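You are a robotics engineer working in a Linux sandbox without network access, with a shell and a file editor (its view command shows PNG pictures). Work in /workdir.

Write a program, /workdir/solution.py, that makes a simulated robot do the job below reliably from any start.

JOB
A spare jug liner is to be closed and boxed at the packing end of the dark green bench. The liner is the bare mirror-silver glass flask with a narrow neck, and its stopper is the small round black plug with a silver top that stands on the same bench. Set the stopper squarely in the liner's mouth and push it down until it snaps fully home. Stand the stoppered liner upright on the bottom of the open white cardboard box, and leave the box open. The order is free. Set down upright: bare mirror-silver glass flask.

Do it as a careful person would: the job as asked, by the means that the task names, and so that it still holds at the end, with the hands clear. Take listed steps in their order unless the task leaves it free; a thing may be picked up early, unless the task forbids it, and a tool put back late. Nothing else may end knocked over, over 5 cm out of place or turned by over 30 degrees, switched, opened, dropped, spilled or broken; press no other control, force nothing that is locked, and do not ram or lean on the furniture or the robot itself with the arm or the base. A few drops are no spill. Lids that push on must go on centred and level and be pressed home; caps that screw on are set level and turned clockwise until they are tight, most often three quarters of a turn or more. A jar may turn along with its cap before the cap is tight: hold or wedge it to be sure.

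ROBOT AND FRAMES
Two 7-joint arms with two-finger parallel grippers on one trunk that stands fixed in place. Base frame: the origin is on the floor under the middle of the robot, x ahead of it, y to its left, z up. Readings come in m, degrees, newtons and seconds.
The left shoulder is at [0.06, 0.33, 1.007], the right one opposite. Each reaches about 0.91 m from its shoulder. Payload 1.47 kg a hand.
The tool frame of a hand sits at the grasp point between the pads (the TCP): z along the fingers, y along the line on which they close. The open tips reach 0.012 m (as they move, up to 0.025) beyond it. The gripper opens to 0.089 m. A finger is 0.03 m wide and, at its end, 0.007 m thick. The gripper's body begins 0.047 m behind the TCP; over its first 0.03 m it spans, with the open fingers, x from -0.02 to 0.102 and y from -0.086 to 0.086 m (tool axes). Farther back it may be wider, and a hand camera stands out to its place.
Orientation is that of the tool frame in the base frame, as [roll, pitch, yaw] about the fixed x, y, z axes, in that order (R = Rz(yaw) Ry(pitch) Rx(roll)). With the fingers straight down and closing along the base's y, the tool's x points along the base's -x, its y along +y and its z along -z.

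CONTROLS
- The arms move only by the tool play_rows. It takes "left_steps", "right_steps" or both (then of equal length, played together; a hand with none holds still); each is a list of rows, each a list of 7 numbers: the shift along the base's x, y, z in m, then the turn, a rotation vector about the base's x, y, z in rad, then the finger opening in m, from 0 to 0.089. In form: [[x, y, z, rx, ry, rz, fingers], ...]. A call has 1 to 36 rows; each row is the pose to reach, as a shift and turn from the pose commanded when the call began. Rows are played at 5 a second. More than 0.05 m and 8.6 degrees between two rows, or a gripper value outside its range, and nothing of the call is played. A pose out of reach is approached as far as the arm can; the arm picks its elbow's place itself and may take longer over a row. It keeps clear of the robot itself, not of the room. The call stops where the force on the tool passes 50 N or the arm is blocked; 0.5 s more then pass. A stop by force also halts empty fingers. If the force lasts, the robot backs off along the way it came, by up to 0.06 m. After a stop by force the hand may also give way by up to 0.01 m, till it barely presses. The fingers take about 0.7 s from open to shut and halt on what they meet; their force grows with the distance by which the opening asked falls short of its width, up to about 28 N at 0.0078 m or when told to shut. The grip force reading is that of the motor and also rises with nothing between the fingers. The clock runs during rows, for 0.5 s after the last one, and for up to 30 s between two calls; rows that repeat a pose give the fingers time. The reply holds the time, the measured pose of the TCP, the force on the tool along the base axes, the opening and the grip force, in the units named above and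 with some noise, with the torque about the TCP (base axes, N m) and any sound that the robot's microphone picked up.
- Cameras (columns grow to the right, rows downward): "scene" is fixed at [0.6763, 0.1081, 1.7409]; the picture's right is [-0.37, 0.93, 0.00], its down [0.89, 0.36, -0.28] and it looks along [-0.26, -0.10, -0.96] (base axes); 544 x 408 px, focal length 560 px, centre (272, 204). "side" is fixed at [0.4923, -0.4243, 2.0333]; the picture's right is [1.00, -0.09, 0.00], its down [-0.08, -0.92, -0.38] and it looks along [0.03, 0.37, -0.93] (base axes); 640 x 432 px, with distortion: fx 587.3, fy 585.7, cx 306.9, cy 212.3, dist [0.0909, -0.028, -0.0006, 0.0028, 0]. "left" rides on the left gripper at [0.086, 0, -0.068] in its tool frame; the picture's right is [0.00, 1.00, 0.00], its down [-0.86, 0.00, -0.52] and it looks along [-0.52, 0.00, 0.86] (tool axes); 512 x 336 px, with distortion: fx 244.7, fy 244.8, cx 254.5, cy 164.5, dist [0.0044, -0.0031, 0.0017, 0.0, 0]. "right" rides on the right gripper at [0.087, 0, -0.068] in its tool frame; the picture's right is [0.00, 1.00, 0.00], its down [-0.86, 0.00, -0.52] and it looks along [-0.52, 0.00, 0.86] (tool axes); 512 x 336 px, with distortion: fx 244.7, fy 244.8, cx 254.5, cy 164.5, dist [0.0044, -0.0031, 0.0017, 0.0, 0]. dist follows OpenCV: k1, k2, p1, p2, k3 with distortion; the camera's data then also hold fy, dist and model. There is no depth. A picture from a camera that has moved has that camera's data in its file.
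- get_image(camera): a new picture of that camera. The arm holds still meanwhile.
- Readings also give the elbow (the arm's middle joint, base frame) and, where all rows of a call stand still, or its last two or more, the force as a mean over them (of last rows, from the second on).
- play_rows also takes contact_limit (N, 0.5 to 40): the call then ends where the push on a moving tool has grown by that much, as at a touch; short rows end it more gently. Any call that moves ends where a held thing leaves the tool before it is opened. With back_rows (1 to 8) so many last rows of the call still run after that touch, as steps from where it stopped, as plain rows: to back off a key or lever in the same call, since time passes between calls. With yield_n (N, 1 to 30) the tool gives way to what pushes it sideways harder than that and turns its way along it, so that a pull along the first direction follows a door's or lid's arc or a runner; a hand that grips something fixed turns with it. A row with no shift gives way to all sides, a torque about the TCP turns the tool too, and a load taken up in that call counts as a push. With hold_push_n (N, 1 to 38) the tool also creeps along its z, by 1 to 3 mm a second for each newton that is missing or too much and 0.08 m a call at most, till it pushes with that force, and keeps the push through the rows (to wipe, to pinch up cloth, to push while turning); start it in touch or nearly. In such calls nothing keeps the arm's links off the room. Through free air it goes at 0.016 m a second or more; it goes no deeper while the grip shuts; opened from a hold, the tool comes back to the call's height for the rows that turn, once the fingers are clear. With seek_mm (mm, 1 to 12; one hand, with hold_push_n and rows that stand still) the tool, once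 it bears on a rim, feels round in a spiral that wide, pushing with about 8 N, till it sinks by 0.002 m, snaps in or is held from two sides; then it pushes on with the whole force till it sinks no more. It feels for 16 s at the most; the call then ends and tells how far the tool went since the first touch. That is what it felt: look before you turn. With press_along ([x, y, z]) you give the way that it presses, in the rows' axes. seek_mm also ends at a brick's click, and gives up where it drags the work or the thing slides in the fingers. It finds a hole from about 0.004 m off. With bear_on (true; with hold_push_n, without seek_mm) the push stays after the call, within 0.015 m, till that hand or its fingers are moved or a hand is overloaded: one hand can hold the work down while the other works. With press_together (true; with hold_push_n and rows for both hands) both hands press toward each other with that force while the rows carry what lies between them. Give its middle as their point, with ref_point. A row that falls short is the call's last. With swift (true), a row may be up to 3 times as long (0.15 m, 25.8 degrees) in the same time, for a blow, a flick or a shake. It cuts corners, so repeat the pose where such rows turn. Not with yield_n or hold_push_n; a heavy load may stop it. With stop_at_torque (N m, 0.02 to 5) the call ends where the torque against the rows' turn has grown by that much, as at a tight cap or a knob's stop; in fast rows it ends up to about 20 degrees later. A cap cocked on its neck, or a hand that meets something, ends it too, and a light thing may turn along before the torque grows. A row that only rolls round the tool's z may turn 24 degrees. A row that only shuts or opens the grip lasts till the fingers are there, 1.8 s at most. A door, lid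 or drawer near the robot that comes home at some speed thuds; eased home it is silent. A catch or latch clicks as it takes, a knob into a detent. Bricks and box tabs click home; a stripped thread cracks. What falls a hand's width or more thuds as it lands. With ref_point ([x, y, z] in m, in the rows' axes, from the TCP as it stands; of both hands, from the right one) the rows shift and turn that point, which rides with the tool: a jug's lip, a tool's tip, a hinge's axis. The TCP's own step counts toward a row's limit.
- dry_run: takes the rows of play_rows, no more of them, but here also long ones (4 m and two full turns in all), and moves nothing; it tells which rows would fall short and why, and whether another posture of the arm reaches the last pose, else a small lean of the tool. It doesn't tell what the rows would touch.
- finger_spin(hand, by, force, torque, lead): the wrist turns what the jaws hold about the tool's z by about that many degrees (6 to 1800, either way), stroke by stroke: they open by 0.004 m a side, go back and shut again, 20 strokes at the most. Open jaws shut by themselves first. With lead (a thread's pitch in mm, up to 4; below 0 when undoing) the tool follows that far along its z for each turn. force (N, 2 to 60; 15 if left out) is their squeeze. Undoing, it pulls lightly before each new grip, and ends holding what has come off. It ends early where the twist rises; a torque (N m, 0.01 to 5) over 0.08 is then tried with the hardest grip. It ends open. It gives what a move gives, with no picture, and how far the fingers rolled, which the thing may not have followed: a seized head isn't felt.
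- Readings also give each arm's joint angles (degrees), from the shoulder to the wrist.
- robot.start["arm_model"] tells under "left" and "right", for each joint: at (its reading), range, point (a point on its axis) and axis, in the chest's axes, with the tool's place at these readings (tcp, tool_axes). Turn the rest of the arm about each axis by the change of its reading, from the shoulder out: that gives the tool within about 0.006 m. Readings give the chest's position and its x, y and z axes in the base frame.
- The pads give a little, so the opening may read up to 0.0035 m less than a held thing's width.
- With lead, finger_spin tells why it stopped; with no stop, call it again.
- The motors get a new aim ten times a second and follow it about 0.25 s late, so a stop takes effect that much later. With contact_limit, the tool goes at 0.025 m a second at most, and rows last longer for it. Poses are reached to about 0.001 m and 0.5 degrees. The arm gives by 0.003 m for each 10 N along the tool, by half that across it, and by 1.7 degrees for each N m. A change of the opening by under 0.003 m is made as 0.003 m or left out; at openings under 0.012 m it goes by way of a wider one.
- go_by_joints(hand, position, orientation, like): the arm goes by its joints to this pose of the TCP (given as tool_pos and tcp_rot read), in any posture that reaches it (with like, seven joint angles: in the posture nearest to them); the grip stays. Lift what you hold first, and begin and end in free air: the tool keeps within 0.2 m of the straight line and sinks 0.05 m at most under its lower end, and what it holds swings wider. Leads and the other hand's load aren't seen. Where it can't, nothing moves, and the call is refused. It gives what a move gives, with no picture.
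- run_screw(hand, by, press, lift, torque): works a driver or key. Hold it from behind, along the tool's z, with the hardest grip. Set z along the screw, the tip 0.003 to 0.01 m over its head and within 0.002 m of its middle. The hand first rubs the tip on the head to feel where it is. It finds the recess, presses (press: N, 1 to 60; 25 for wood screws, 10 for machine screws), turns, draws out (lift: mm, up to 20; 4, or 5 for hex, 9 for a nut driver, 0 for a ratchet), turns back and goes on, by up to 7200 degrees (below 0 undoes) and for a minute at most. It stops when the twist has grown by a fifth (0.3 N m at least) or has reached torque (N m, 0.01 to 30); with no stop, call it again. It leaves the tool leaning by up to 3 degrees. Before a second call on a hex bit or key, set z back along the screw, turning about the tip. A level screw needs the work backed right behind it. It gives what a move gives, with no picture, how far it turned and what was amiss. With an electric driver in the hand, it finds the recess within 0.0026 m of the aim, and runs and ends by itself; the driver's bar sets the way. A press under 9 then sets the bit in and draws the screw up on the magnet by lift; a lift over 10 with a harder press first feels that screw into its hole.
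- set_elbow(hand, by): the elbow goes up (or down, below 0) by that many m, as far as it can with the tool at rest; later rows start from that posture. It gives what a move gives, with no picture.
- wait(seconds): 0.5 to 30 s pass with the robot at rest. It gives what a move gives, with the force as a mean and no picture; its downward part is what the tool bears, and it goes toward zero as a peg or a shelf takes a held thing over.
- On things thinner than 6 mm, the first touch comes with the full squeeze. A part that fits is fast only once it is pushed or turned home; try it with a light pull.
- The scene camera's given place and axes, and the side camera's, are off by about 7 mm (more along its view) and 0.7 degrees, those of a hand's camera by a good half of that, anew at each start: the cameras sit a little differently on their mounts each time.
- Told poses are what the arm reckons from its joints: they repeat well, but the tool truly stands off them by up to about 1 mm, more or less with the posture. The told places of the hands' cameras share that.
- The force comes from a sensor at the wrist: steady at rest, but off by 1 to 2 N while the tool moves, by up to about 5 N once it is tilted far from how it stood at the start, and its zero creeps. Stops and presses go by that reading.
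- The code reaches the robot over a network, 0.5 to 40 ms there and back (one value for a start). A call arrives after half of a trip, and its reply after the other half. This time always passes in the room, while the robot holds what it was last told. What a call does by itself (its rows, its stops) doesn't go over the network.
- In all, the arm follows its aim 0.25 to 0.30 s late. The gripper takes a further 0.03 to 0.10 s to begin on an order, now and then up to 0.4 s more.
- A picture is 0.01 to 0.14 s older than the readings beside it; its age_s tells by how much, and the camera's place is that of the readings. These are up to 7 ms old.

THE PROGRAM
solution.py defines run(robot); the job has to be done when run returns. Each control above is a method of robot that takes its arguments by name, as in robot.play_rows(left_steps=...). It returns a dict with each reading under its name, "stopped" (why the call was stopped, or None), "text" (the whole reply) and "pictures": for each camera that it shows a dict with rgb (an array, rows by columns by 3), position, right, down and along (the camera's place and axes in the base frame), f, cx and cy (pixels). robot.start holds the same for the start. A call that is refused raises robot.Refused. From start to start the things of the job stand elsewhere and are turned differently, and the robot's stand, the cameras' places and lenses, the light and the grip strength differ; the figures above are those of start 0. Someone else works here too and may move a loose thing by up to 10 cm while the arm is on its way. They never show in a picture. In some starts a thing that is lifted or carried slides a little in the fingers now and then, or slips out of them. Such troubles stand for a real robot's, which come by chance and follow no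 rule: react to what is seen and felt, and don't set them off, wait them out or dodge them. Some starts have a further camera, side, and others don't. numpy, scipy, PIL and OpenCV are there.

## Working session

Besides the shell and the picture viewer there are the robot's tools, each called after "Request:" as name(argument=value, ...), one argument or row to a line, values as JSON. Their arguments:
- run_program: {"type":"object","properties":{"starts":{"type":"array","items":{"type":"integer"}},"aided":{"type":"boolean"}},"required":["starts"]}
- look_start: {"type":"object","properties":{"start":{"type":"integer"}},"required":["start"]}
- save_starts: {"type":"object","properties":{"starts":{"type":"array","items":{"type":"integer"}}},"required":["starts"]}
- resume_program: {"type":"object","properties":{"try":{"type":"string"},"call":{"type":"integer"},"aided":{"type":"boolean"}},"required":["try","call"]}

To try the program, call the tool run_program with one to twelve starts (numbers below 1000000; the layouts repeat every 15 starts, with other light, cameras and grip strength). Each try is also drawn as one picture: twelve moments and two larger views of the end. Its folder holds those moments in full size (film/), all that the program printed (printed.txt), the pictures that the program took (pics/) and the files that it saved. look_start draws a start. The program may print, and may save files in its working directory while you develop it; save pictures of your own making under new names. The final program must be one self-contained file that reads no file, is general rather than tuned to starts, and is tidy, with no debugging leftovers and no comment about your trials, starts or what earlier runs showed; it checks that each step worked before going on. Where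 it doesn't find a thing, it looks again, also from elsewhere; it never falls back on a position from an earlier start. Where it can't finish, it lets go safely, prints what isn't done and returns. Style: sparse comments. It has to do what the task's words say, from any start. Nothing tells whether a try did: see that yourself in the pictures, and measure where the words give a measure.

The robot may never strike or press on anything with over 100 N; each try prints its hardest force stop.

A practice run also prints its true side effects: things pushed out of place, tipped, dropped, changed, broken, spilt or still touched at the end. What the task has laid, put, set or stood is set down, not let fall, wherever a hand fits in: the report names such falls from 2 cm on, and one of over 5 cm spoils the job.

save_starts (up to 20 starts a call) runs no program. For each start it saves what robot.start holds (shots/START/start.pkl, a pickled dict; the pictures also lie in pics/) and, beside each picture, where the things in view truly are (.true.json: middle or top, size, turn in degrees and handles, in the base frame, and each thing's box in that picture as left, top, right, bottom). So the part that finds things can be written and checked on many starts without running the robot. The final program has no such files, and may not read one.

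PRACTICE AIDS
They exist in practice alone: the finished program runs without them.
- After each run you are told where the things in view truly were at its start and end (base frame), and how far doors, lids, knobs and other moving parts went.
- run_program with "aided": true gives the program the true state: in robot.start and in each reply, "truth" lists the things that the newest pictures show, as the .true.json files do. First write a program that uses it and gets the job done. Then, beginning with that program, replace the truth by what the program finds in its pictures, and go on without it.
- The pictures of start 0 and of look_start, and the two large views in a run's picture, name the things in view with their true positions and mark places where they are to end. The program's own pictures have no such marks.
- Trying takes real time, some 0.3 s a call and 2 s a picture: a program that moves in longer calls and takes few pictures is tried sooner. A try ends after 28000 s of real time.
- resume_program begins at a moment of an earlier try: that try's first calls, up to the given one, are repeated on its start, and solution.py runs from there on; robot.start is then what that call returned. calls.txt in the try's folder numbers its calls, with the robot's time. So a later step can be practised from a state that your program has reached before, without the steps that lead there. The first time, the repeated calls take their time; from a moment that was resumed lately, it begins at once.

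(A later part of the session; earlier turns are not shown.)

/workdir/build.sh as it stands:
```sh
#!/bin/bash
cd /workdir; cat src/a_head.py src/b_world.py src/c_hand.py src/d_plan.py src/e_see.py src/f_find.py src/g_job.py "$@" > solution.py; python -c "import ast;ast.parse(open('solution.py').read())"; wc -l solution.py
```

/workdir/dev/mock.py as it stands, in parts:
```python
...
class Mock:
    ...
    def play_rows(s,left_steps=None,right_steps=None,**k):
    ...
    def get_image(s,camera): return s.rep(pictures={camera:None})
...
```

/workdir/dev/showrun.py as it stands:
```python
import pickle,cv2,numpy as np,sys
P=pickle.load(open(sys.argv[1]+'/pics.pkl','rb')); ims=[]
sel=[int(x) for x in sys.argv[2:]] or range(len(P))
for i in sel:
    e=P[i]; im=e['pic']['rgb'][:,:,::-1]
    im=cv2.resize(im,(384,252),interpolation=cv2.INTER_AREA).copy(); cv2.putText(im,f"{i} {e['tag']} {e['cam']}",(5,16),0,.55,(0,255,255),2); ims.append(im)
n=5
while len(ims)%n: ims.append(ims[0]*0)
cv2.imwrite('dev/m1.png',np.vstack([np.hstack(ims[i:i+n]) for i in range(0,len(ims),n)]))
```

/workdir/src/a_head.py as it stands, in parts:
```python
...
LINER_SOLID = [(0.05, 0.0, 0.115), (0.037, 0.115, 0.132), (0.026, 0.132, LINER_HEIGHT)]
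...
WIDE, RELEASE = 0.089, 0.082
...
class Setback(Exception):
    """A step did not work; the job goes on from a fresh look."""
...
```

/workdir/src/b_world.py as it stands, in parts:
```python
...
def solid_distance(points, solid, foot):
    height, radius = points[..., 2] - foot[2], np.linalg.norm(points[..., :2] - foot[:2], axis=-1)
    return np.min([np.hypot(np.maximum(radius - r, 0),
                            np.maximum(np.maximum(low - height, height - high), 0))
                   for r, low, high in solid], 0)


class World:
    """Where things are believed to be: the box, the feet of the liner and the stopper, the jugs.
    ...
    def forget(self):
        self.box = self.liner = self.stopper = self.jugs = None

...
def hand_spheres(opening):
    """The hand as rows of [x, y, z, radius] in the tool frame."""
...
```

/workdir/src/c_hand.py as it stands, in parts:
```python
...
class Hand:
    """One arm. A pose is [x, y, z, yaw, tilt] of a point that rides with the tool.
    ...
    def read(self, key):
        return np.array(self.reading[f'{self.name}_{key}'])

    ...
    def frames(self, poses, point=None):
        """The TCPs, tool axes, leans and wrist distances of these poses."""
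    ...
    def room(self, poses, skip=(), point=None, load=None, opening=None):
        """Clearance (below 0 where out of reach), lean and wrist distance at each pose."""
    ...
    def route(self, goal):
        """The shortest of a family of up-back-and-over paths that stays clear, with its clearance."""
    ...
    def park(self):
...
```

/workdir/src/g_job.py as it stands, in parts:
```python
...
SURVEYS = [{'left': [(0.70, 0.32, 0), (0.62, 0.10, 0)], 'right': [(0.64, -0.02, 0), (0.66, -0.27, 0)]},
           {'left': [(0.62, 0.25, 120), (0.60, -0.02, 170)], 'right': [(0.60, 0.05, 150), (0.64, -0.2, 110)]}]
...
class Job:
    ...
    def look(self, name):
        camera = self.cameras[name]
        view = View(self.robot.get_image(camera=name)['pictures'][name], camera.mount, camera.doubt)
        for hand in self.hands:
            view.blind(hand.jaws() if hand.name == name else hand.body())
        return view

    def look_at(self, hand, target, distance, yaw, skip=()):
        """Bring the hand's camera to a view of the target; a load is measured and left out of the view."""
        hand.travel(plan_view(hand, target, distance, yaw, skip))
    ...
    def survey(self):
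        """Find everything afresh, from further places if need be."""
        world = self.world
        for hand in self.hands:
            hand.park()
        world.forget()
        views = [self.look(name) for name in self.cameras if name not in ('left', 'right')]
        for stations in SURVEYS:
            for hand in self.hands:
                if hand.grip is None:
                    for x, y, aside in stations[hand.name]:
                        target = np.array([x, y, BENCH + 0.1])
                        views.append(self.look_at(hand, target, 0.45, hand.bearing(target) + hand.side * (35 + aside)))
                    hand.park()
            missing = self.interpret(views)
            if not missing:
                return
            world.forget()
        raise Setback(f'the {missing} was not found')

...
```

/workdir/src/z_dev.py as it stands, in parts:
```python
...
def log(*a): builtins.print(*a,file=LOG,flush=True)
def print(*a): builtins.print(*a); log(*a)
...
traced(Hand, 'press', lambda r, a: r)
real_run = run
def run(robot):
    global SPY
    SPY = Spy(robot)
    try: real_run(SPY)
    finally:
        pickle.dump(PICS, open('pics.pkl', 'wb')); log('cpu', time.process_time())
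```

```bash
cd /workdir; head -60 runs/011_start3/log.txt | cut -c1-330; python dev/showrun.py runs/011_start3 $(seq 0 19)
```

```text
[8] plan_view [ 0.5629  0.2271  1.1551 34.105   0.    ]
[10] plan_view [ 0.4584  0.0637  1.1551 12.6749  0.    ]
[13] plan_view [ 0.4756 -0.0002  1.1551 -6.8804  0.    ]
[15] plan_view [  0.5155  -0.189    1.1551 -29.2904   0.    ]
[18] search [[0.544, 27.0, 0.595, -0.22], [0.36, 26.0, 0.585, -0.18], [0.351, 26.0, 0.555, -0.235]]
[18] fit ('Box', array([  0.5925,  -0.2236, 105.7916,  39.6213,  34.3465,  40.0689,  25.8506]), 0.59)
[18] find_jugs 6561
[18] search [[0.64, 0.0, 0.572, 0.048], [0.209, 0.0, 0.762, 0.342], [0.151, 0.0, 0.518, 0.046]]
[18] search [[0.411, 0.0, 0.6, 0.186], [0.171, 0.0, 0.75, 0.464], [0.168, 0.0, 0.58, 0.06]]
[18] plan_transfer ('left', array([ 0.6   ,  0.186 ,  0.796 , 35.0712,  0.    ]), np.float64(0.0272))
[18] plan_view [  0.5615   0.0242   0.9813 246.1596   0.    ]
[21] fit ('Round', array([0.5745, 0.0506, 0.7475]), 0.65)
[21] locate (array([0.575 , 0.0514, 0.7499]), array([-0.    ,  0.0003, -0.0021, -0.0002,  0.    ,  0.    ]))
[21] plan_view [  0.5532   0.0658   0.9813 146.5927   0.    ]
[23] fit ('Round', array([0.5747, 0.0518, 0.747 ]), 0.74)
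[23] locate (array([0.5752, 0.0509, 0.7499]), array([ 0.0005,  0.0008, -0.0039, -0.0005,  0.0003,  0.    ]))
[23] plan_view [ 0.5985  0.0626  0.9812 26.5613  0.    ]
[25] fit ('Round', array([0.5753, 0.0507, 0.7505]), 0.88)
[25] locate (array([0.5753, 0.0508, 0.7499]), array([ 0.0006,  0.0007, -0.0034, -0.0004,  0.0003,  0.    ]))
[25] plan_transfer ('left', array([ 0.6   ,  0.186 ,  0.796 , 35.0712,  0.    ]), np.float64(0.0265))
[25] plan_view [ 0.6228  0.2052  0.8711 40.0712  0.    ]
ODD 26 48.5 bare glass liner [0.576, 0.051, 0.825] [0.565, -0.004, 0.796] tilt 90 yaw -152.0 175.0 L [0.598, 0.0626, 0.9808] [0.6226, 0.2055, 0.8705] R [0.3298, -0.3294, 1.1504] [0.3299, -0.3293, 1.1504] [0.273 0.362 0.324] [0.225 0.333 0.354]
[27] fit ('Round', array([0.5996, 0.1902, 0.7491]), 0.82)
[27] locate (array([0.5995, 0.1901, 0.7499]), array([ 0.0006,  0.0008, -0.0037, -0.0002,  0.0002, -0.0001]))
[27] plan_transfer ('left', array([ 0.5995,  0.1901,  0.7959, 35.4623,  0.    ]), np.float64(0.0296))
[29] fit ('Round', array([0.5989, 0.1896, 0.7495]), 0.74)
[29] locate (array([0.5993, 0.19  , 0.7497]), array([ 0.0007,  0.001 , -0.0044,  0.0001,  0.    , -0.0004]))
[33] fit ('Round', array([-0.0004,  0.0001,  0.    ,  0.1652]), 0.69)
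[35] take 0.52
[35] plan_end [ 0.5753  0.0508  0.8879 36.5599  0.1409]
[35] plan_view [ 0.5898  0.0581  0.9583 26.5599  0.    ]
[37] fit ('Round', array([-0.0005, -0.0001,  0.    ,  0.1539]), 0.61)
[37] fit ('Round', array([0.581 , 0.0465, 0.7497]), 0.12)
Setback: a thing is not where it was seen before.
ODD 41 71.2 jug stopper [0.59, 0.059, 1.095] [0.33, 0.33, 1.087] tilt 0 yaw -97.0 -54.0 L [0.5902, 0.0582, 1.1154] [0.3294, 0.3301, 1.1155] R [0.3299, -0.3294, 1.1504] [0.33, -0.3295, 1.1502] [-0.     0.001  0.02 ] [-0.    -0.001  0.029]
[43] plan_view [ 0.4756 -0.0002  1.1551 -6.8804  0.    ]
[45] plan_view [  0.5155  -0.189    1.1551 -29.2904   0.    ]
[48] search [[0.532, 27.0, 0.595, -0.22], [0.354, 26.0, 0.555, -0.235], [0.344, 26.0, 0.61, -0.26]]
[48] fit ('Box', array([  0.5924,  -0.2241, 105.817 ,  39.7141,  34.2693,  40.1131,  28.0615]), 0.78)
[48] find_jugs 1676
[48] search [[0.219, 0.0, 0.752, 0.334], [0.148, 0.0, 0.456, -0.38], [0.131, 0.0, 0.792, 0.358]]
[48] plan_view [   0.5319   -0.0074    1.2114 -139.8708  -15.    ]
[50] plan_view [   0.6316   -0.2065    1.2087 -142.3687  -15.    ]
[53] search [[0.552, 26.0, 0.595, -0.22], [0.36, 26.0, 0.635, -0.21], [0.357, 26.0, 0.555, -0.225]]
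[53] fit ('Box', array([  0.5936,  -0.2204, 104.0993,  41.2555,  28.0358,  39.9549,  26.9782]), 0.34)
[53] find_jugs 1676
[53] search [[0.219, 0.0, 0.752, 0.334], [0.131, 0.0, 0.792, 0.358], [0.124, 0.0, 0.822, 0.386]]
Setback: the liner was not found.
[57] plan_view [ 0.4756 -0.0002  1.1551 -6.8804  0.    ]
[59] plan_view [  0.5155  -0.189    1.1551 -29.2904   0.    ]
[62] search [[0.537, 27.0, 0.595, -0.22], [0.347, 26.0, 0.555, -0.235], [0.34, 26.0, 0.605, -0.26]]
[62] fit ('Box', array([  0.5922,  -0.2239, 105.7318,  39.7484,  34.1991,  40.0347,  28.1997]), 0.74)
[62] find_jugs 1709
[62] search [[0.224, 0.0, 0.752, 0.334], [0.139, 0.0, 0.456, -0.38], [0.131, 0.0, 0.792, 0.36]]
[62] plan_view [   0.5319   -0.0074    1.2114 -139.8708  -15.    ]
[64] plan_view [   0.6316   -0.2065    1.2087 -142.3687  -15.    ]
[67] search [[0.553, 26.0, 0.595, -0.22], [0.359, 26.0, 0.635, -0.21], [0.352, 26.0, 0.555, -0.23]]
[67] fit ('Box', array([  0.5935,  -0.2207, 104.1824,  41.261 ,  28.6942,  39.9318,  26.9375]), 0.35)
[67] find_jugs 1709
[67] search [[0.224, 0.0, 0.752, 0.334], [0.131, 0.0, 0.792, 0.36], [0.125, 0.0, 0.822, 0.388]]
```

View /workdir/dev/m1.png

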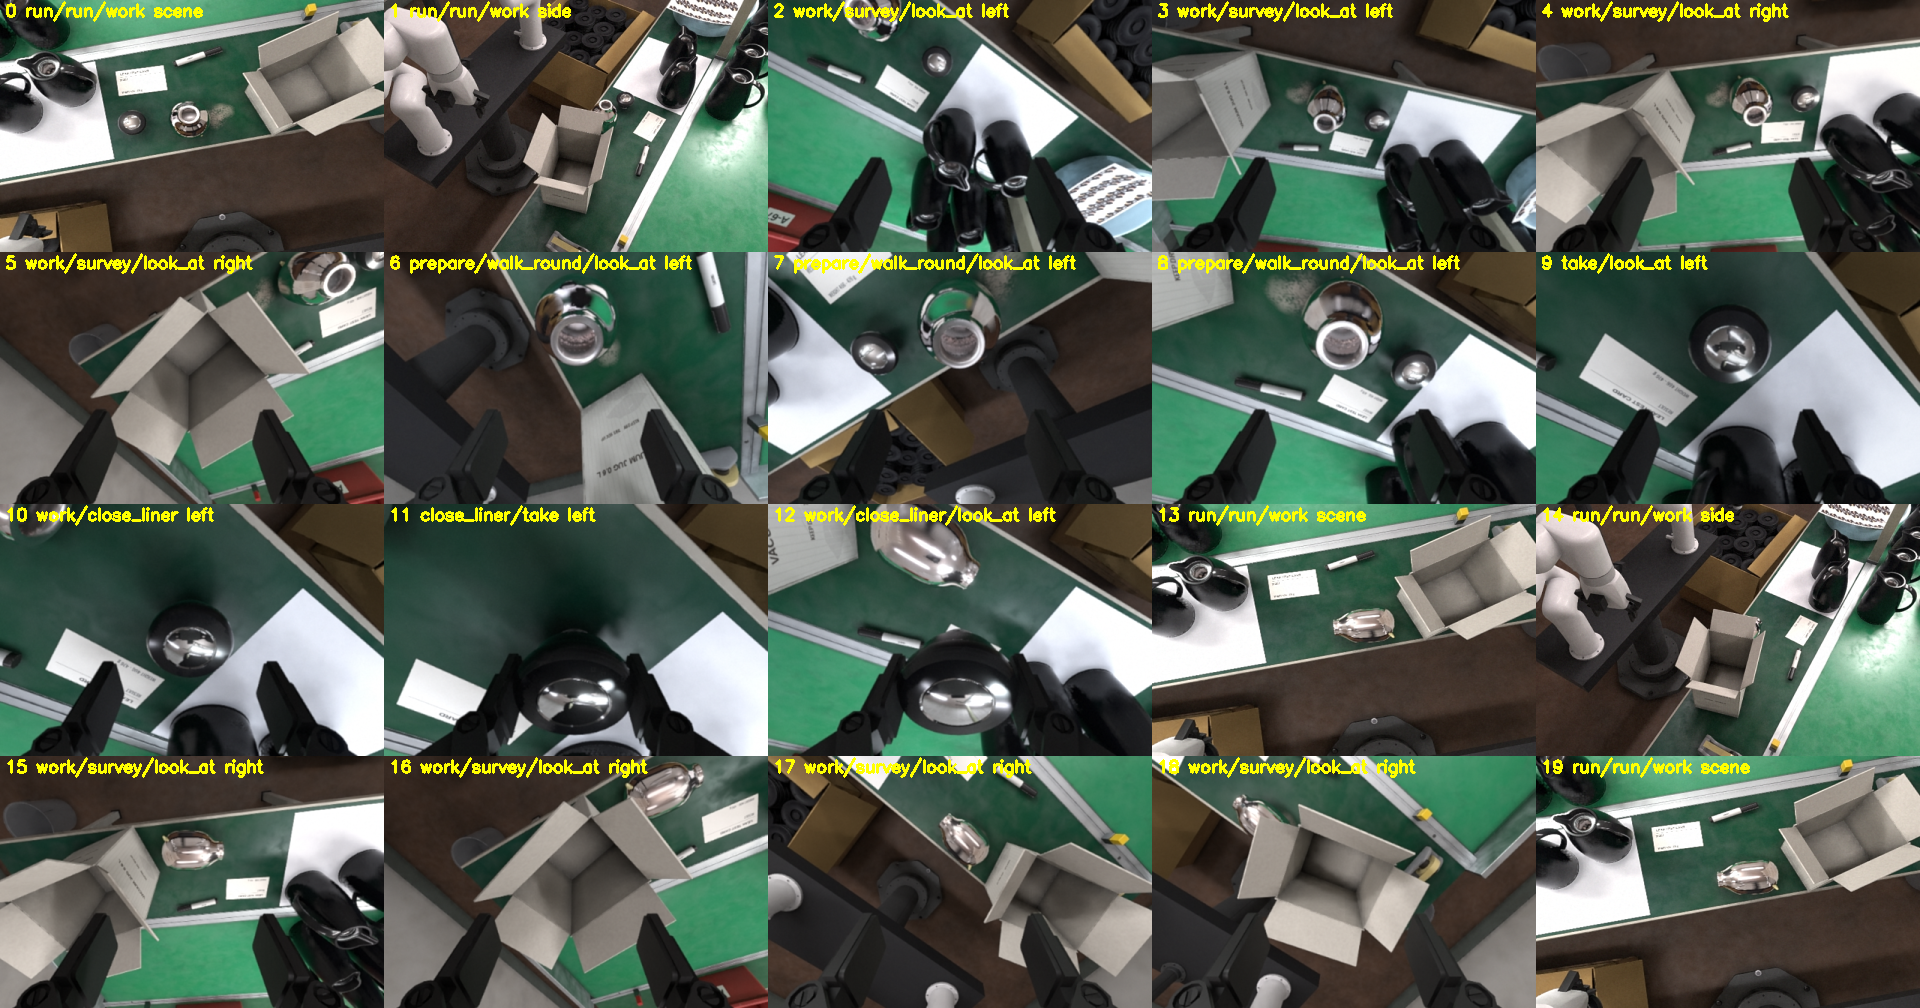

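```bash
cd /workdir/dev; sed -n 24,29p ../runs/011_start3/calls.txt; ls ../runs/011_start3 ../runs/011_start3/film; python - <<'E'
from ds import *
class R: start=pickle.load(open('/workdir/shots/3/start.pkl','rb'))
w=World(); h=Hand(R,'left',w); w.box=np.array([0.5925,-0.2236,105.79,40,35,40,25]); w.liner=np.array([.5753,.0508,.75]); w.stopper=np.array([.6,.186,.75])
h.pose=np.array([0.5985,0.0626,0.9812,26.56,0]); goal=np.array([0.6228,0.2052,0.8711,40.07,0])
np.set_printoptions(precision=3)
p,free,wanted=h.route(goal); print(p,free,wanted)
L=np.linspace(h.pose,goal,21); print(h.room(L)[0])
tcp,ax=h.frames(L)[:2]; sp=hand_spheres(WIDE); c=tcp[:,None]+sp[:,:3]@ax.transpose(0,2,1); d=solid_distance(c,LINER_SOLID,w.liner)-sp[:,3]
print(d.min(1)); print(sp[d.argmin(1)][[5,10,15,20]])
E
```

```text
24 46.0 s play_rows
25 46.0 s get_image
26 48.5 s play_rows
27 48.5 s get_image
28 50.1 s play_rows
29 50.1 s get_image
../runs/011_start3:
calls.txt
film
film.png
log.txt
pics
pics.pkl
printed.txt
solution.py

../runs/011_start3/film:
00_0s.png
01_11s.png
02_34s.png
03_54s.png
04_71s.png
05_90s.png
06_100s.png
07_118s.png
08_141s.png
09_161s.png
10_189s.png
11_212s.png
[[ 0.599  0.063  0.981 26.56   0.   ]
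 [ 0.611  0.134  0.926 33.315  0.   ]
 [ 0.611  0.134  0.926 33.315  0.   ]
 [ 0.623  0.205  0.871 40.07   0.   ]
 [ 0.623  0.205  0.871 40.07   0.   ]] 0.03337521146205083 0.025
[0.04  0.04  0.04  0.04  0.04  0.04  0.037 0.035 0.033 0.034 0.036 0.038 0.04  0.04  0.04  0.04  0.04  0.04  0.04  0.04  0.04 ]
[0.069 0.063 0.057 0.051 0.046 0.041 0.037 0.035 0.033 0.034 0.036 0.038 0.04  0.042 0.043 0.046 0.05  0.055 0.06  0.064 0.066]
[[ 0.009 -0.05   0.008  0.008]
 [ 0.009 -0.05   0.008  0.008]
 [ 0.009 -0.05   0.008  0.008]
 [ 0.092  0.    -0.078  0.021]]
```

```bash
cd /workdir; cat > solution.py <<'E'
import numpy as np
def run(robot):
    d=np.array([0.6228-.5985,0.2052-.0626,0.8711-.9812,0,0,np.radians(13.5)])/10
    for k in range(10):
        r=robot.play_rows(left_steps=[[*d.tolist(),0.089]])
        L=[t for t in r.get('truth',[]) if t['name']=='bare glass liner']
        print(r['t'],r['left_tool_pos'],r['left_force'],r['left_elbow'],[(t['centre'],t['tilt']) for t in L],r.get('heard'))
E
```

```text
(no output)
```

Request:
resume_program(
  try="runs/011_start3",
  call=25,
  aided=true,
)

```text
start 3: the program ran to its end; ended at 55 s after 10 calls; force stops 0; side effects: liner tipped; picture: runs/012_start3/film.png
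truly, at the start (base frame, m): bare glass liner middle [0.576, 0.051, 0.825], turned -152.0 degrees; gift box top [0.596, -0.22, 0.753], turned -74.0 degrees; jug box front flap middle [0.505, -0.246, 0.998], turned to 35.0 degrees (shut -90.0, open 35.0); jug box left flap middle [0.564, -0.108, 0.993], turned to 40.0 degrees (shut -90.0, open 40.0); jug box back flap middle [0.681, -0.196, 1.002], turned to 25.0 degrees (shut -90.0, open 35.0); jug stopper middle [0.6, 0.19, 0.777], turned -90.0 degrees; jug box right flap middle [0.628, -0.332, 0.993], turned to 40.0 degrees (shut -90.0, open 40.0); jug box middle [0.596, -0.22, 0.859], turned -74.0 degrees; silicone seal ring middle [0.748, 0.331, 0.922], turned -127.0 degrees; vacuum jug middle [0.743, 0.316, 0.852], turned 70.0 degrees; silicone seal ring middle [0.699, 0.478, 0.923], turned 50.0 degrees; vacuum jug's liner middle [0.748, 0.331, 0.844], turned -127.0 degrees; vacuum jug middle [0.708, 0.465, 0.852], turned 125.0 degrees
truly, at the end (base frame, m): bare glass liner middle [0.565, -0.004, 0.796], turned 175.0 degrees; gift box top [0.596, -0.22, 0.753], turned -74.0 degrees; jug stopper middle [0.6, 0.19, 0.777], turned -90.0 degrees; vacuum jug middle [0.743, 0.316, 0.852], turned 70.0 degrees; leak test card middle [0.73, 0.15, 0.75], turned -93.0 degrees; vacuum jug's liner middle [0.748, 0.331, 0.844], turned -127.0 degrees; silicone seal ring middle [0.748, 0.331, 0.922], turned -127.0 degrees; jug base middle [0.748, 0.331, 0.759], turned 70.0 degrees; jug box front flap middle [0.505, -0.246, 0.998], turned to 35.0 degrees (shut -90.0, open 35.0); packing paper middle [0.664, 0.44, 0.75], its own corners [[0.514, 0.62, 0.75], [0.514, 0.26, 0.75], [0.814, 0.26, 0.75], [0.814, 0.62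, 0.75]], 100% lying open; vacuum jug middle [0.708, 0.465, 0.852], turned 125.0 degrees; vacuum jug's liner middle [0.699, 0.478, 0.845], turned 50.0 degrees; marker pen middle [0.77, -0.01, 0.759], turned -80.0 degrees; silicone seal ring middle [0.699, 0.478, 0.923], turned 50.0 degrees; jug base middle [0.698, 0.478, 0.759], turned 125.0 degrees; jug box right flap middle [0.628, -0.332, 0.993], turned to 40.0 degrees (shut -90.0, open 40.0)
truly, parts that move: jug box front flap turns from -90 (shut) to 35 (open) degrees: 35 at the start, 35 to 35 on the way, 35 at the end; jug box left flap turns from -90 (shut) to 40 (open) degrees: 40 at the start, 40 to 40 on the way, 40 at the end; jug box back flap turns from -90 (shut) to 35 (open) degrees: 25 at the start, 25 to 25 on the way, 25 at the end; jug box right flap turns from -90 (shut) to 40 (open) degrees: 40 at the start, 40 to 40 on the way, 40 at the end
46.8 [0.6006, 0.0767, 0.9705] [-0.3, 0.0, -0.1] [0.2492, 0.3171, 1.2371] [([0.569, 0.012, 0.819], 47)] None
47.5 [0.603, 0.0908, 0.9601] [-0.1, -0.1, 0.2] [0.2471, 0.324, 1.2391] [([0.565, -0.004, 0.796], 90)] None
48.3 [0.6053, 0.1049, 0.9487] [0.4, -0.7, 0.1] [0.2448, 0.329, 1.2398] [([0.565, -0.004, 0.796], 90)] None
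49.2 [0.6076, 0.1198, 0.9365] [-0.1, -0.1, 0.0] [0.2442, 0.3341, 1.241] [([0.565, -0.004, 0.796], 90)] None
50.7 [0.6099, 0.133, 0.9268] [0.1, -0.4, 0.0] [0.2451, 0.3421, 1.24] [([0.565, -0.004, 0.796], 90)] None
51.6 [0.613, 0.1475, 0.9152] [-0.1, -0.6, 0.0] [0.2451, 0.347, 1.239] [([0.565, -0.004, 0.796], 90)] None
52.5 [0.6157, 0.1619, 0.9043] [0.1, -0.5, 0.1] [0.245, 0.3509, 1.2389] [([0.565, -0.004, 0.796], 90)] None
53.4 [0.6172, 0.1763, 0.8931] [0.0, -0.1, -0.3] [0.246, 0.356, 1.2378] [([0.565, -0.004, 0.796], 90)] None
54.3 [0.6196, 0.1906, 0.8822] [0.1, -0.2, -0.2] [0.2469, 0.36, 1.2369] [([0.565, -0.004, 0.796], 90)] None
55.2 [0.6229, 0.2045, 0.8719] [0.1, -0.1, -0.2] [0.2478, 0.3651, 1.235] [([0.565, -0.004, 0.796], 90)] None
```

```bash
cd /workdir; cat > solution.py <<'E'
import numpy as np, time
def run(robot):
    for k in range(16):
        r=robot.get_image(camera='scene')
        L=[t for t in r.get('truth',[]) if t['name']=='bare glass liner']
        print(r.get('t'),[(t['centre'],t['tilt']) for t in L],r.get('heard'))
        time.sleep(0.08)
E
```

```text
(no output)
```

Request:
resume_program(
  try="runs/011_start3",
  call=25,
  aided=true,
)

```text
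start 3: the program ran to its end; ended at 47 s after 16 calls; force stops 0; side effects: none; picture: runs/013_start3/film.png
truly, at the start (base frame, m): bare glass liner middle [0.576, 0.051, 0.825], turned -152.0 degrees; gift box top [0.596, -0.22, 0.753], turned -74.0 degrees; jug box front flap middle [0.505, -0.246, 0.998], turned to 35.0 degrees (shut -90.0, open 35.0); jug box left flap middle [0.564, -0.108, 0.993], turned to 40.0 degrees (shut -90.0, open 40.0); jug box back flap middle [0.681, -0.196, 1.002], turned to 25.0 degrees (shut -90.0, open 35.0); jug stopper middle [0.6, 0.19, 0.777], turned -90.0 degrees; jug box right flap middle [0.628, -0.332, 0.993], turned to 40.0 degrees (shut -90.0, open 40.0); jug box middle [0.596, -0.22, 0.859], turned -74.0 degrees; silicone seal ring middle [0.748, 0.331, 0.922], turned -127.0 degrees; vacuum jug middle [0.743, 0.316, 0.852], turned 70.0 degrees; silicone seal ring middle [0.699, 0.478, 0.923], turned 50.0 degrees; vacuum jug's liner middle [0.748, 0.331, 0.844], turned -127.0 degrees; vacuum jug middle [0.708, 0.465, 0.852], turned 125.0 degrees
truly, at the end (base frame, m): bare glass liner middle [0.576, 0.051, 0.825], turned -152.0 degrees; gift box top [0.596, -0.22, 0.753], turned -74.0 degrees; jug box left flap middle [0.564, -0.108, 0.993], turned to 40.0 degrees (shut -90.0, open 40.0); jug stopper middle [0.6, 0.19, 0.777], turned -90.0 degrees; jug box front flap middle [0.505, -0.246, 0.998], turned to 35.0 degrees (shut -90.0, open 35.0); jug box back flap middle [0.681, -0.196, 1.002], turned to 25.0 degrees (shut -90.0, open 35.0); leak test card middle [0.73, 0.15, 0.75], turned -93.0 degrees; marker pen middle [0.77, -0.01, 0.759], turned -80.0 degrees; silicone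 seal ring middle [0.748, 0.331, 0.922], turned -127.0 degrees; jug box middle [0.596, -0.22, 0.859], turned -74.0 degrees; vacuum jug middle [0.743, 0.316, 0.852], turned 70.0 degrees; jug box right flap middle [0.628, -0.332, 0.993], turned to 40.0 degrees (shut -90.0, open 40.0); vacuum jug's liner middle [0.748, 0.331, 0.844], turned -127.0 degrees; jug base middle [0.748, 0.331, 0.759], turned 70.0 degrees; silicone seal ring middle [0.699, 0.478, 0.923], turned 50.0 degrees; vacuum jug middle [0.708, 0.465, 0.852], turned 125.0 degrees
truly, parts that move: jug box front flap turns from -90 (shut) to 35 (open) degrees: 35 at the start, 35 to 35 on the way, 35 at the end; jug box left flap turns from -90 (shut) to 40 (open) degrees: 40 at the start, 40 to 40 on the way, 40 at the end; jug box back flap turns from -90 (shut) to 35 (open) degrees: 25 at the start, 25 to 25 on the way, 25 at the end; jug box right flap turns from -90 (shut) to 40 (open) degrees: 40 at the start, 40 to 40 on the way, 40 at the end
None [([0.576, 0.051, 0.825], 0)] None
None [([0.576, 0.051, 0.825], 0)] None
None [([0.576, 0.051, 0.825], 0)] None
None [([0.576, 0.051, 0.825], 0)] None
None [([0.576, 0.051, 0.825], 0)] None
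None [([0.576, 0.051, 0.825], 0)] None
None [([0.576, 0.051, 0.825], 0)] None
None [([0.576, 0.051, 0.825], 0)] None
None [([0.576, 0.051, 0.825], 0)] None
None [([0.576, 0.051, 0.825], 0)] None
None [([0.576, 0.051, 0.825], 0)] None
None [([0.576, 0.051, 0.825], 0)] None
None [([0.576, 0.051, 0.825], 0)] None
None [([0.576, 0.051, 0.825], 0)] None
None [([0.576, 0.051, 0.825], 0)] None
None [([0.576, 0.051, 0.825], 0)] None
```

```bash
cd /workdir; python - <<'E'
s=open('src/g_job.py').read()
s=s.replace('''        world = self.world
        for hand in self.hands:
            hand.park()
        world.forget()
        views = [self.look(name) for name in self.cameras if name not in ('left', 'right')]
        for stations in SURVEYS:
''','''        for hand in self.hands:
            hand.park()
        views = [self.look(name) for name in self.cameras if name not in ('left', 'right')]
        for stations in SURVEYS:
            self.world.forget()
''').replace('''                return
            world.forget()
''','''                return
''')
open('src/g_job.py','w').write(s)
s=open('src/z_dev.py').read()
s=s.replace("real_run = run\n","real_run = run\nold_survey = Job.survey\ndef limited(self):\n    self.surveys = getattr(self, 'surveys', 0) + 1\n    if self.surveys > 3: raise Setback('dev limit')\n    old_survey(self)\nJob.survey = limited\n")
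open('src/z_dev.py','w').write(s)
E
./build.sh src/z_dev.py
cat > dev/rep.py <<'E'
import sys,glob,re
for r in sorted(glob.glob(f'/workdir/runs/{sys.argv[1]}_*'),key=lambda s:int(s.split('start')[-1])):
    L=open(r+'/log.txt').read().split('\n'); print(r.split('/')[-1],[l for l in L if l.startswith('cpu')],'touch',[round(float(l.split()[-1])*1000,1) for l in L if 'touch_down' in l],'take',[round(float(l.split()[-1]),1) for l in L if '] take' in l],'press',[l.split()[-1] for l in L if '] press' in l],'free',[re.findall(r"'(\w+)'",l)[0][0]+str(round(1000*float(re.findall(r'float64\((.*?)\)',l)[0]))) for l in L if 'plan_transfer' in l],'minsup',min([float(l.split()[-1][:-1]) for l in L if "fit ('Round" in l] or [9]),[float(l.split()[-1][:-1]) for l in L if "fit ('Box" in l])
    for l in L:
        if l.startswith(('ODD','Setback','While','Not')): print('    ',l[:290])
E
```

```text
1285 solution.py
```

Request:
run_program(
  starts=[0,1,2,4,5,6,7,8],
  aided=true,
)

```text
start 0: the program ran to its end; ended at 173 s after 108 calls; force stops 0; side effects: none; picture: runs/014_start0/film.png
truly, at the start (base frame, m): bare glass liner middle [0.611, 0.119, 0.825], turned -22.0 degrees; gift box top [0.606, -0.138, 0.753], turned 128.0 degrees; jug box back flap middle [0.536, -0.193, 1.002], turned to 25.0 degrees (shut -90.0, open 35.0); jug box right flap middle [0.534, -0.046, 0.993], turned to 40.0 degrees (shut -90.0, open 40.0); jug box front flap middle [0.68, -0.08, 0.998], turned to 35.0 degrees (shut -90.0, open 35.0); jug box left flap middle [0.678, -0.23, 0.993], turned to 40.0 degrees (shut -90.0, open 40.0); jug box middle [0.606, -0.138, 0.859], turned 128.0 degrees; jug stopper middle [0.6, 0.24, 0.777], turned -90.0 degrees
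truly, at the end (base frame, m): bare glass liner middle [0.605, -0.138, 0.828], turned 17.0 degrees; gift box top [0.606, -0.138, 0.753], turned 128.0 degrees; jug box back flap middle [0.536, -0.193, 1.002], turned to 25.0 degrees (shut -90.0, open 35.0); jug box right flap middle [0.534, -0.046, 0.993], turned to 40.0 degrees (shut -90.0, open 40.0); jug box left flap middle [0.678, -0.23, 0.993], turned to 40.0 degrees (shut -90.0, open 40.0); jug stopper middle [0.605, -0.138, 0.919], turned -47.0 degrees
truly, parts that move: jug box back flap turns from -90 (shut) to 35 (open) degrees: 25 at the start, 25 to 25 on the way, 25 at the end; jug box right flap turns from -90 (shut) to 40 (open) degrees: 40 at the start, 40 to 40 on the way, 40 at the end; jug box front flap turns from -90 (shut) to 35 (open) degrees: 35 at the start, 35 to 35 on the way, 35 at the end; jug box left flap turns from -90 (shut) to 40 (open) degrees: 40 at the start, 40 to 40 on the way, 40 at the end
Done: the stoppered liner stands upright in the open box.

start 1: the program ran to its end; ended at 168 s after 92 calls; force stops 0; side effects: none; picture: runs/014_start1/film.png
truly, at the start (base frame, m): bare glass liner middle [0.608, 0.018, 0.825], turned -176.0 degrees; gift box top [0.693, -0.263, 0.753], turned -120.0 degrees; jug box front flap middle [0.611, -0.216, 0.998], turned to 35.0 degrees (shut -90.0, open 35.0); jug box right flap middle [0.635, -0.364, 0.993], turned to 40.0 degrees (shut -90.0, open 40.0); jug stopper middle [0.6, 0.14, 0.777], turned -90.0 degrees; silicone seal ring middle [0.748, 0.281, 0.922], turned -127.0 degrees; jug box left flap middle [0.751, -0.162, 0.993], turned to 40.0 degrees (shut -90.0, open 40.0); vacuum jug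 middle [0.743, 0.266, 0.852], turned 70.0 degrees; silicone seal ring middle [0.699, 0.428, 0.923], turned 50.0 degrees; jug box back flap middle [0.77, -0.307, 1.002], turned to 25.0 degrees (shut -90.0, open 35.0); jug box middle [0.693, -0.263, 0.859], turned -120.0 degrees; vacuum jug's liner middle [0.748, 0.281, 0.844], turned -127.0 degrees; vacuum jug middle [0.708, 0.415, 0.852], turned 125.0 degrees; vacuum jug's liner middle [0.699, 0.428, 0.845], turned 50.0 degrees; packing paper middle [0.664, 0.39, 0.75], its own corners [[0.514, 0.57, 0.75], [0.514, 0.21, 0.75], [0.814, 0.21, 0.75], [0.814, 0.57, 0.75]], 100% lying open; leak test card middle [0.73, 0.1, 0.75], turned -93.0 degrees
truly, at the end (base frame, m): bare glass liner middle [0.694, -0.265, 0.828], turned -172.0 degrees; gift box top [0.693, -0.263, 0.753], turned -120.0 degrees; jug box front flap middle [0.611, -0.216, 0.998], turned to 35.0 degrees (shut -90.0, open 35.0); jug box right flap middle [0.635, -0.364, 0.993], turned to 40.0 degrees (shut -90.0, open 40.0); jug stopper middle [0.694, -0.265, 0.919], turned -81.0 degrees; silicone seal ring middle [0.699, 0.428, 0.923], turned 50.0 degrees
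truly, parts that move: jug box front flap turns from -90 (shut) to 35 (open) degrees: 35 at the start, 35 to 35 on the way, 35 at the end; jug box right flap turns from -90 (shut) to 40 (open) degrees: 40 at the start, 40 to 40 on the way, 40 at the end; jug box left flap turns from -90 (shut) to 40 (open) degrees: 40 at the start, 40 to 40 on the way, 40 at the end; jug box back flap turns from -90 (shut) to 35 (open) degrees: 25 at the start, 25 to 25 on the way, 25 at the end
Done: the stoppered liner stands upright in the open box.

start 2: the program ran to its end; ended at 161 s after 85 calls; force stops 0; side effects: none; picture: runs/014_start2/film.png
truly, at the start (base frame, m): bare glass liner middle [0.552, 0.036, 0.825], turned -81.0 degrees; gift box top [0.685, -0.228, 0.753], turned 160.0 degrees; jug box right flap middle [0.575, -0.189, 0.993], turned to 40.0 degrees (shut -90.0, open 40.0); jug box back flap middle [0.655, -0.312, 1.002], turned to 25.0 degrees (shut -90.0, open 35.0); jug box front flap middle [0.717, -0.139, 0.998], turned to 35.0 degrees (shut -90.0, open 35.0); jug stopper middle [0.6, 0.24, 0.777], turned -90.0 degrees; jug box middle [0.685, -0.228, 0.859], turned 160.0 degrees; jug box left flap middle [0.795, -0.267, 0.993], turned to 40.0 degrees (shut -90.0, open 40.0); silicone seal ring middle [0.748, 0.381, 0.922], turned -127.0 degrees; vacuum jug middle [0.743, 0.366, 0.852], turned 70.0 degrees; leak test card middle [0.73, 0.2, 0.75], turned -93.0 degrees; vacuum jug's liner middle [0.748, 0.381, 0.844], turned -127.0 degrees
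truly, at the end (base frame, m): bare glass liner middle [0.683, -0.226, 0.828], turned 147.0 degrees; gift box top [0.685, -0.228, 0.753], turned 160.0 degrees; jug box right flap middle [0.575, -0.189, 0.993], turned to 40.0 degrees (shut -90.0, open 40.0); jug box back flap middle [0.655, -0.312, 1.002], turned to 25.0 degrees (shut -90.0, open 35.0); jug stopper middle [0.683, -0.226, 0.919], turned 152.0 degrees
truly, parts that move: jug box right flap turns from -90 (shut) to 40 (open) degrees: 40 at the start, 40 to 40 on the way, 40 at the end; jug box back flap turns from -90 (shut) to 35 (open) degrees: 25 at the start, 25 to 25 on the way, 25 at the end; jug box front flap turns from -90 (shut) to 35 (open) degrees: 35 at the start, 35 to 35 on the way, 35 at the end; jug box left flap turns from -90 (shut) to 40 (open) degrees: 40 at the start, 40 to 40 on the way, 40 at the end
Done: the stoppered liner stands upright in the open box.

start 4: the program ran to its end; ended at 174 s after 86 calls; force stops 0; side effects: none; picture: runs/014_start4/film.png
truly, at the start (base frame, m): bare glass liner middle [0.565, 0.014, 0.825], turned 3.0 degrees; gift box top [0.538, -0.24, 0.753], turned -70.0 degrees; jug box front flap middle [0.45, -0.272, 0.998], turned to 35.0 degrees (shut -90.0, open 35.0); jug box left flap middle [0.498, -0.13, 0.993], turned to 40.0 degrees (shut -90.0, open 40.0); jug stopper middle [0.55, 0.19, 0.777], turned -90.0 degrees; jug box back flap middle [0.621, -0.21, 1.002], turned to 25.0 degrees (shut -90.0, open 35.0); jug box right flap middle [0.578, -0.35, 0.993], turned to 40.0 degrees (shut -90.0, open 40.0); silicone seal ring middle [0.698, 0.331, 0.922], turned -127.0 degrees; jug box middle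 [0.538, -0.24, 0.859], turned -70.0 degrees; vacuum jug middle [0.693, 0.316, 0.852], turned 70.0 degrees; vacuum jug's liner middle [0.698, 0.331, 0.844], turned -127.0 degrees; silicone seal ring middle [0.649, 0.478, 0.923], turned 50.0 degrees; leak test card middle [0.68, 0.15, 0.75], turned -93.0 degrees; vacuum jug middle [0.658, 0.465, 0.852], turned 125.0 degrees; vacuum jug's liner middle [0.649, 0.478, 0.845], turned 50.0 degrees; jug base middle [0.698, 0.331, 0.759], turned 70.0 degrees
truly, at the end (base frame, m): bare glass liner middle [0.541, -0.239, 0.828], turned 99.0 degrees; gift box top [0.538, -0.24, 0.753], turned -70.0 degrees; jug box front flap middle [0.45, -0.272, 0.998], turned to 35.0 degrees (shut -90.0, open 35.0); jug box right flap middle [0.578, -0.35, 0.993], turned to 40.0 degrees (shut -90.0, open 40.0); jug box left flap middle [0.498, -0.13, 0.993], turned to 40.0 degrees (shut -90.0, open 40.0); jug stopper middle [0.541, -0.239, 0.919], turned 20.0 degrees; jug box back flap middle [0.621, -0.209, 1.002], turned to 25.0 degrees (shut -90.0, open 35.0); jug box middle [0.538, -0.24, 0.859], turned -70.0 degrees; silicone seal ring middle [0.649, 0.478, 0.923], turned 50.0 degrees; silicone seal ring middle [0.698, 0.331, 0.922], turned -127.0 degrees
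truly, parts that move: jug box front flap turns from -90 (shut) to 35 (open) degrees: 35 at the start, 35 to 35 on the way, 35 at the end; jug box left flap turns from -90 (shut) to 40 (open) degrees: 40 at the start, 40 to 40 on the way, 40 at the end; jug box back flap turns from -90 (shut) to 35 (open) degrees: 25 at the start, 25 to 25 on the way, 25 at the end; jug box right flap turns from -90 (shut) to 40 (open) degrees: 40 at the start, 40 to 40 on the way, 40 at the end
Done: the stoppered liner stands upright in the open box.

start 5: the program ran to its end; ended at 150 s after 77 calls; force stops 0; side effects: none; picture: runs/014_start5/film.png
truly, at the start (base frame, m): bare glass liner middle [0.511, -0.023, 0.825], turned -88.0 degrees; gift box top [0.549, -0.223, 0.753], turned -61.0 degrees; jug box front flap middle [0.466, -0.268, 0.998], turned to 35.0 degrees (shut -90.0, open 35.0); jug box left flap middle [0.493, -0.121, 0.993], turned to 40.0 degrees (shut -90.0, open 40.0); jug box right flap middle [0.605, -0.325, 0.993], turned to 40.0 degrees (shut -90.0, open 40.0); jug box back flap middle [0.627, -0.181, 1.002], turned to 25.0 degrees (shut -90.0, open 35.0); jug box middle [0.549, -0.223, 0.859], turned -61.0 degrees; jug stopper middle [0.55, 0.14, 0.777], turned -90.0 degrees; silicone seal ring middle [0.698, 0.281, 0.922], turned -127.0 degrees; vacuum jug middle [0.693, 0.266, 0.852], turned 70.0 degrees; silicone seal ring middle [0.649, 0.428, 0.923], turned 50.0 degrees; vacuum jug's liner middle [0.698, 0.281, 0.844], turned -127.0 degrees; vacuum jug middle [0.658, 0.415, 0.852], turned 125.0 degrees; vacuum jug's liner middle [0.649, 0.428, 0.845], turned 50.0 degrees; leak test card middle [0.68, 0.1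, 0.75], turned -93.0 degrees; packing paper middle [0.614, 0.39, 0.75], its own corners [[0.464, 0.57, 0.75], [0.464, 0.21, 0.75], [0.764, 0.21, 0.75], [0.764, 0.57, 0.75]], 100% lying open
truly, at the end (base frame, m): bare glass liner middle [0.549, -0.223, 0.828], turned -170.0 degrees; gift box top [0.549, -0.223, 0.753], turned -61.0 degrees; jug box front flap middle [0.466, -0.268, 0.998], turned to 35.0 degrees (shut -90.0, open 35.0); jug box left flap middle [0.493, -0.121, 0.993], turned to 40.0 degrees (shut -90.0, open 40.0); jug box right flap middle [0.605, -0.325, 0.993], turned to 40.0 degrees (shut -90.0, open 40.0); jug stopper middle [0.549, -0.223, 0.919], turned 178.0 degrees; jug box back flap middle [0.627, -0.18, 1.002], turned to 25.0 degrees (shut -90.0, open 35.0); jug box middle [0.549, -0.223, 0.859], turned -61.0 degrees; silicone seal ring middle [0.649, 0.428, 0.923], turned 50.0 degrees; silicone seal ring middle [0.698, 0.281, 0.922], turned -127.0 degrees; vacuum jug middle [0.658, 0.415, 0.852], turned 125.0 degrees
truly, parts that move: jug box front flap turns from -90 (shut) to 35 (open) degrees: 35 at the start, 35 to 35 on the way, 35 at the end; jug box left flap turns from -90 (shut) to 40 (open) degrees: 40 at the start, 40 to 40 on the way, 40 at the end; jug box right flap turns from -90 (shut) to 40 (open) degrees: 40 at the start, 40 to 40 on the way, 40 at the end; jug box back flap turns from -90 (shut) to 35 (open) degrees: 25 at the start, 25 to 25 on the way, 25 at the end
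Done: the stoppered liner stands upright in the open box.

start 6: the program ran to its end; ended at 173 s after 86 calls; force stops 0; side effects: none; picture: runs/014_start6/film.png
truly, at the start (base frame, m): bare glass liner middle [0.6, 0.027, 0.825], turned -144.0 degrees; gift box top [0.619, -0.216, 0.753], turned -67.0 degrees; jug box front flap middle [0.533, -0.254, 0.998], turned to 35.0 degrees (shut -90.0, open 35.0); jug box left flap middle [0.572, -0.109, 0.993], turned to 40.0 degrees (shut -90.0, open 40.0); jug box right flap middle [0.665, -0.323, 0.993], turned to 40.0 degrees (shut -90.0, open 40.0); jug box back flap middle [0.7, -0.181, 1.002], turned to 25.0 degrees (shut -90.0, open 35.0); jug box middle [0.619, -0.216, 0.859], turned -67.0 degrees; jug stopper middle [0.55, 0.24, 0.777], turned -90.0 degrees; silicone seal ring middle [0.698, 0.381, 0.922], turned -127.0 degrees; vacuum jug middle [0.693, 0.366, 0.852], turned 70.0 degrees; leak test card middle [0.68, 0.2, 0.75], turned -93.0 degrees; vacuum jug's liner middle [0.698, 0.381, 0.844], turned -127.0 degrees; tape dispenser middle [0.67, -0.38, 0.786], turned 0.0 degrees; silicone seal ring middle [0.649, 0.528, 0.923], turned 50.0 degrees; marker pen middle [0.72, 0.04, 0.759], turned -80.0 degrees; jug base middle [0.698, 0.381, 0.759], turned 70.0 degrees
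truly, at the end (base frame, m): bare glass liner middle [0.621, -0.217, 0.828], turned 29.0 degrees; gift box top [0.619, -0.216, 0.753], turned -67.0 degrees; jug box front flap middle [0.533, -0.254, 0.998], turned to 35.0 degrees (shut -90.0, open 35.0); jug box left flap middle [0.572, -0.109, 0.993], turned to 40.0 degrees (shut -90.0, open 40.0); jug box right flap middle [0.665, -0.323, 0.993], turned to 40.0 degrees (shut -90.0, open 40.0); jug stopper middle [0.621, -0.217, 0.919], turned 94.0 degrees; jug box back flap middle [0.7, -0.181, 1.002], turned to 25.0 degrees (shut -90.0, open 35.0); silicone seal ring middle [0.698, 0.381, 0.922], turned -127.0 degrees; jug box middle [0.619, -0.216, 0.859], turned -67.0 degrees; silicone seal ring middle [0.649, 0.528, 0.923], turned 50.0 degrees
truly, parts that move: jug box front flap turns from -90 (shut) to 35 (open) degrees: 35 at the start, 35 to 35 on the way, 35 at the end; jug box left flap turns from -90 (shut) to 40 (open) degrees: 40 at the start, 40 to 40 on the way, 40 at the end; jug box right flap turns from -90 (shut) to 40 (open) degrees: 40 at the start, 40 to 40 on the way, 40 at the end; jug box back flap turns from -90 (shut) to 35 (open) degrees: 25 at the start, 25 to 25 on the way, 25 at the end
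Done: the stoppered liner stands upright in the open box.

start 7: the program ran to its end; ended at 263 s after 170 calls; force stops 0; side effects: none; picture: runs/014_start7/film.png
truly, at the start (base frame, m): bare glass liner middle [0.608, -0.06, 0.825], turned 50.0 degrees; gift box top [0.597, -0.315, 0.753], turned -14.0 degrees; jug box left flap middle [0.484, -0.287, 0.993], turned to 40.0 degrees (shut -90.0, open 40.0); jug box back flap middle [0.619, -0.229, 1.002], turned to 25.0 degrees (shut -90.0, open 35.0); jug box front flap middle [0.574, -0.406, 0.998], turned to 35.0 degrees (shut -90.0, open 35.0); jug stopper middle [0.6, 0.14, 0.777], turned -90.0 degrees; jug box middle [0.597, -0.315, 0.859], turned -14.0 degrees; jug box right flap middle [0.71, -0.344, 0.993], turned to 40.0 degrees (shut -90.0, open 40.0); silicone seal ring middle [0.748, 0.281, 0.922], turned -127.0 degrees; vacuum jug middle [0.743, 0.266, 0.852], turned 70.0 degrees; silicone seal ring middle [0.699, 0.428, 0.923], turned 50.0 degrees; vacuum jug's liner middle [0.748, 0.281, 0.844], turned -127.0 degrees; vacuum jug middle [0.708, 0.415, 0.852], turned 125.0 degrees; vacuum jug's liner middle [0.699, 0.428, 0.845], turned 50.0 degrees; leak test card middle [0.73, 0.1, 0.75], turned -93.0 degrees
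truly, at the end (base frame, m): bare glass liner middle [0.596, -0.316, 0.828], turned -35.0 degrees; jug box left flap middle [0.484, -0.287, 0.993], turned to 40.0 degrees (shut -90.0, open 40.0); jug box front flap middle [0.574, -0.406, 0.998], turned to 35.0 degrees (shut -90.0, open 35.0); jug box back flap middle [0.619, -0.229, 1.002], turned to 25.0 degrees (shut -90.0, open 35.0); jug stopper middle [0.596, -0.316, 0.919], turned 151.0 degrees; jug box middle [0.597, -0.315, 0.859], turned -14.0 degrees; jug box right flap middle [0.71, -0.344, 0.993], turned to 40.0 degrees (shut -90.0, open 40.0); silicone seal ring middle [0.699, 0.428, 0.923], turned 50.0 degrees
truly, parts that move: jug box left flap turns from -90 (shut) to 40 (open) degrees: 40 at the start, 40 to 40 on the way, 40 at the end; jug box back flap turns from -90 (shut) to 35 (open) degrees: 25 at the start, 25 to 25 on the way, 25 at the end; jug box front flap turns from -90 (shut) to 35 (open) degrees: 35 at the start, 35 to 35 on the way, 35 at the end; jug box right flap turns from -90 (shut) to 40 (open) degrees: 40 at the start, 40 to 40 on the way, 40 at the end
Setback: the plug did not find the mouth.
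Done: the stoppered liner stands upright in the open box.

start 8: the program ran to its end; ended at 158 s after 84 calls; force stops 0; side effects: none; picture: runs/014_start8/film.png
truly, at the start (base frame, m): bare glass liner middle [0.583, 0.077, 0.825], turned 167.0 degrees; gift box top [0.729, -0.223, 0.753], turned 99.0 degrees; jug box back flap middle [0.641, -0.237, 1.002], turned to 25.0 degrees (shut -90.0, open 35.0); jug box right flap middle [0.711, -0.108, 0.993], turned to 40.0 degrees (shut -90.0, open 40.0); jug stopper middle [0.6, 0.24, 0.777], turned -90.0 degrees; jug box middle [0.729, -0.223, 0.859], turned 99.0 degrees; jug box left flap middle [0.747, -0.338, 0.993], turned to 40.0 degrees (shut -90.0, open 40.0)
truly, at the end (base frame, m): bare glass liner middle [0.727, -0.221, 0.828], turned 33.0 degrees; gift box top [0.729, -0.223, 0.753], turned 99.0 degrees; jug box back flap middle [0.641, -0.237, 1.002], turned to 25.0 degrees (shut -90.0, open 35.0); jug box left flap middle [0.747, -0.338, 0.993], turned to 40.0 degrees (shut -90.0, open 40.0)
truly, parts that move: jug box back flap turns from -90 (shut) to 35 (open) degrees: 25 at the start, 25 to 25 on the way, 25 at the end; jug box right flap turns from -90 (shut) to 40 (open) degrees: 40 at the start, 40 to 40 on the way, 40 at the end; jug box left flap turns from -90 (shut) to 40 (open) degrees: 40 at the start, 40 to 40 on the way, 40 at the end; jug box front flap turns from -90 (shut) to 35 (open) degrees: 35 at the start, 35 to 35 on the way, 35 at the end
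Done: the stoppered liner stands upright in the open box.
```

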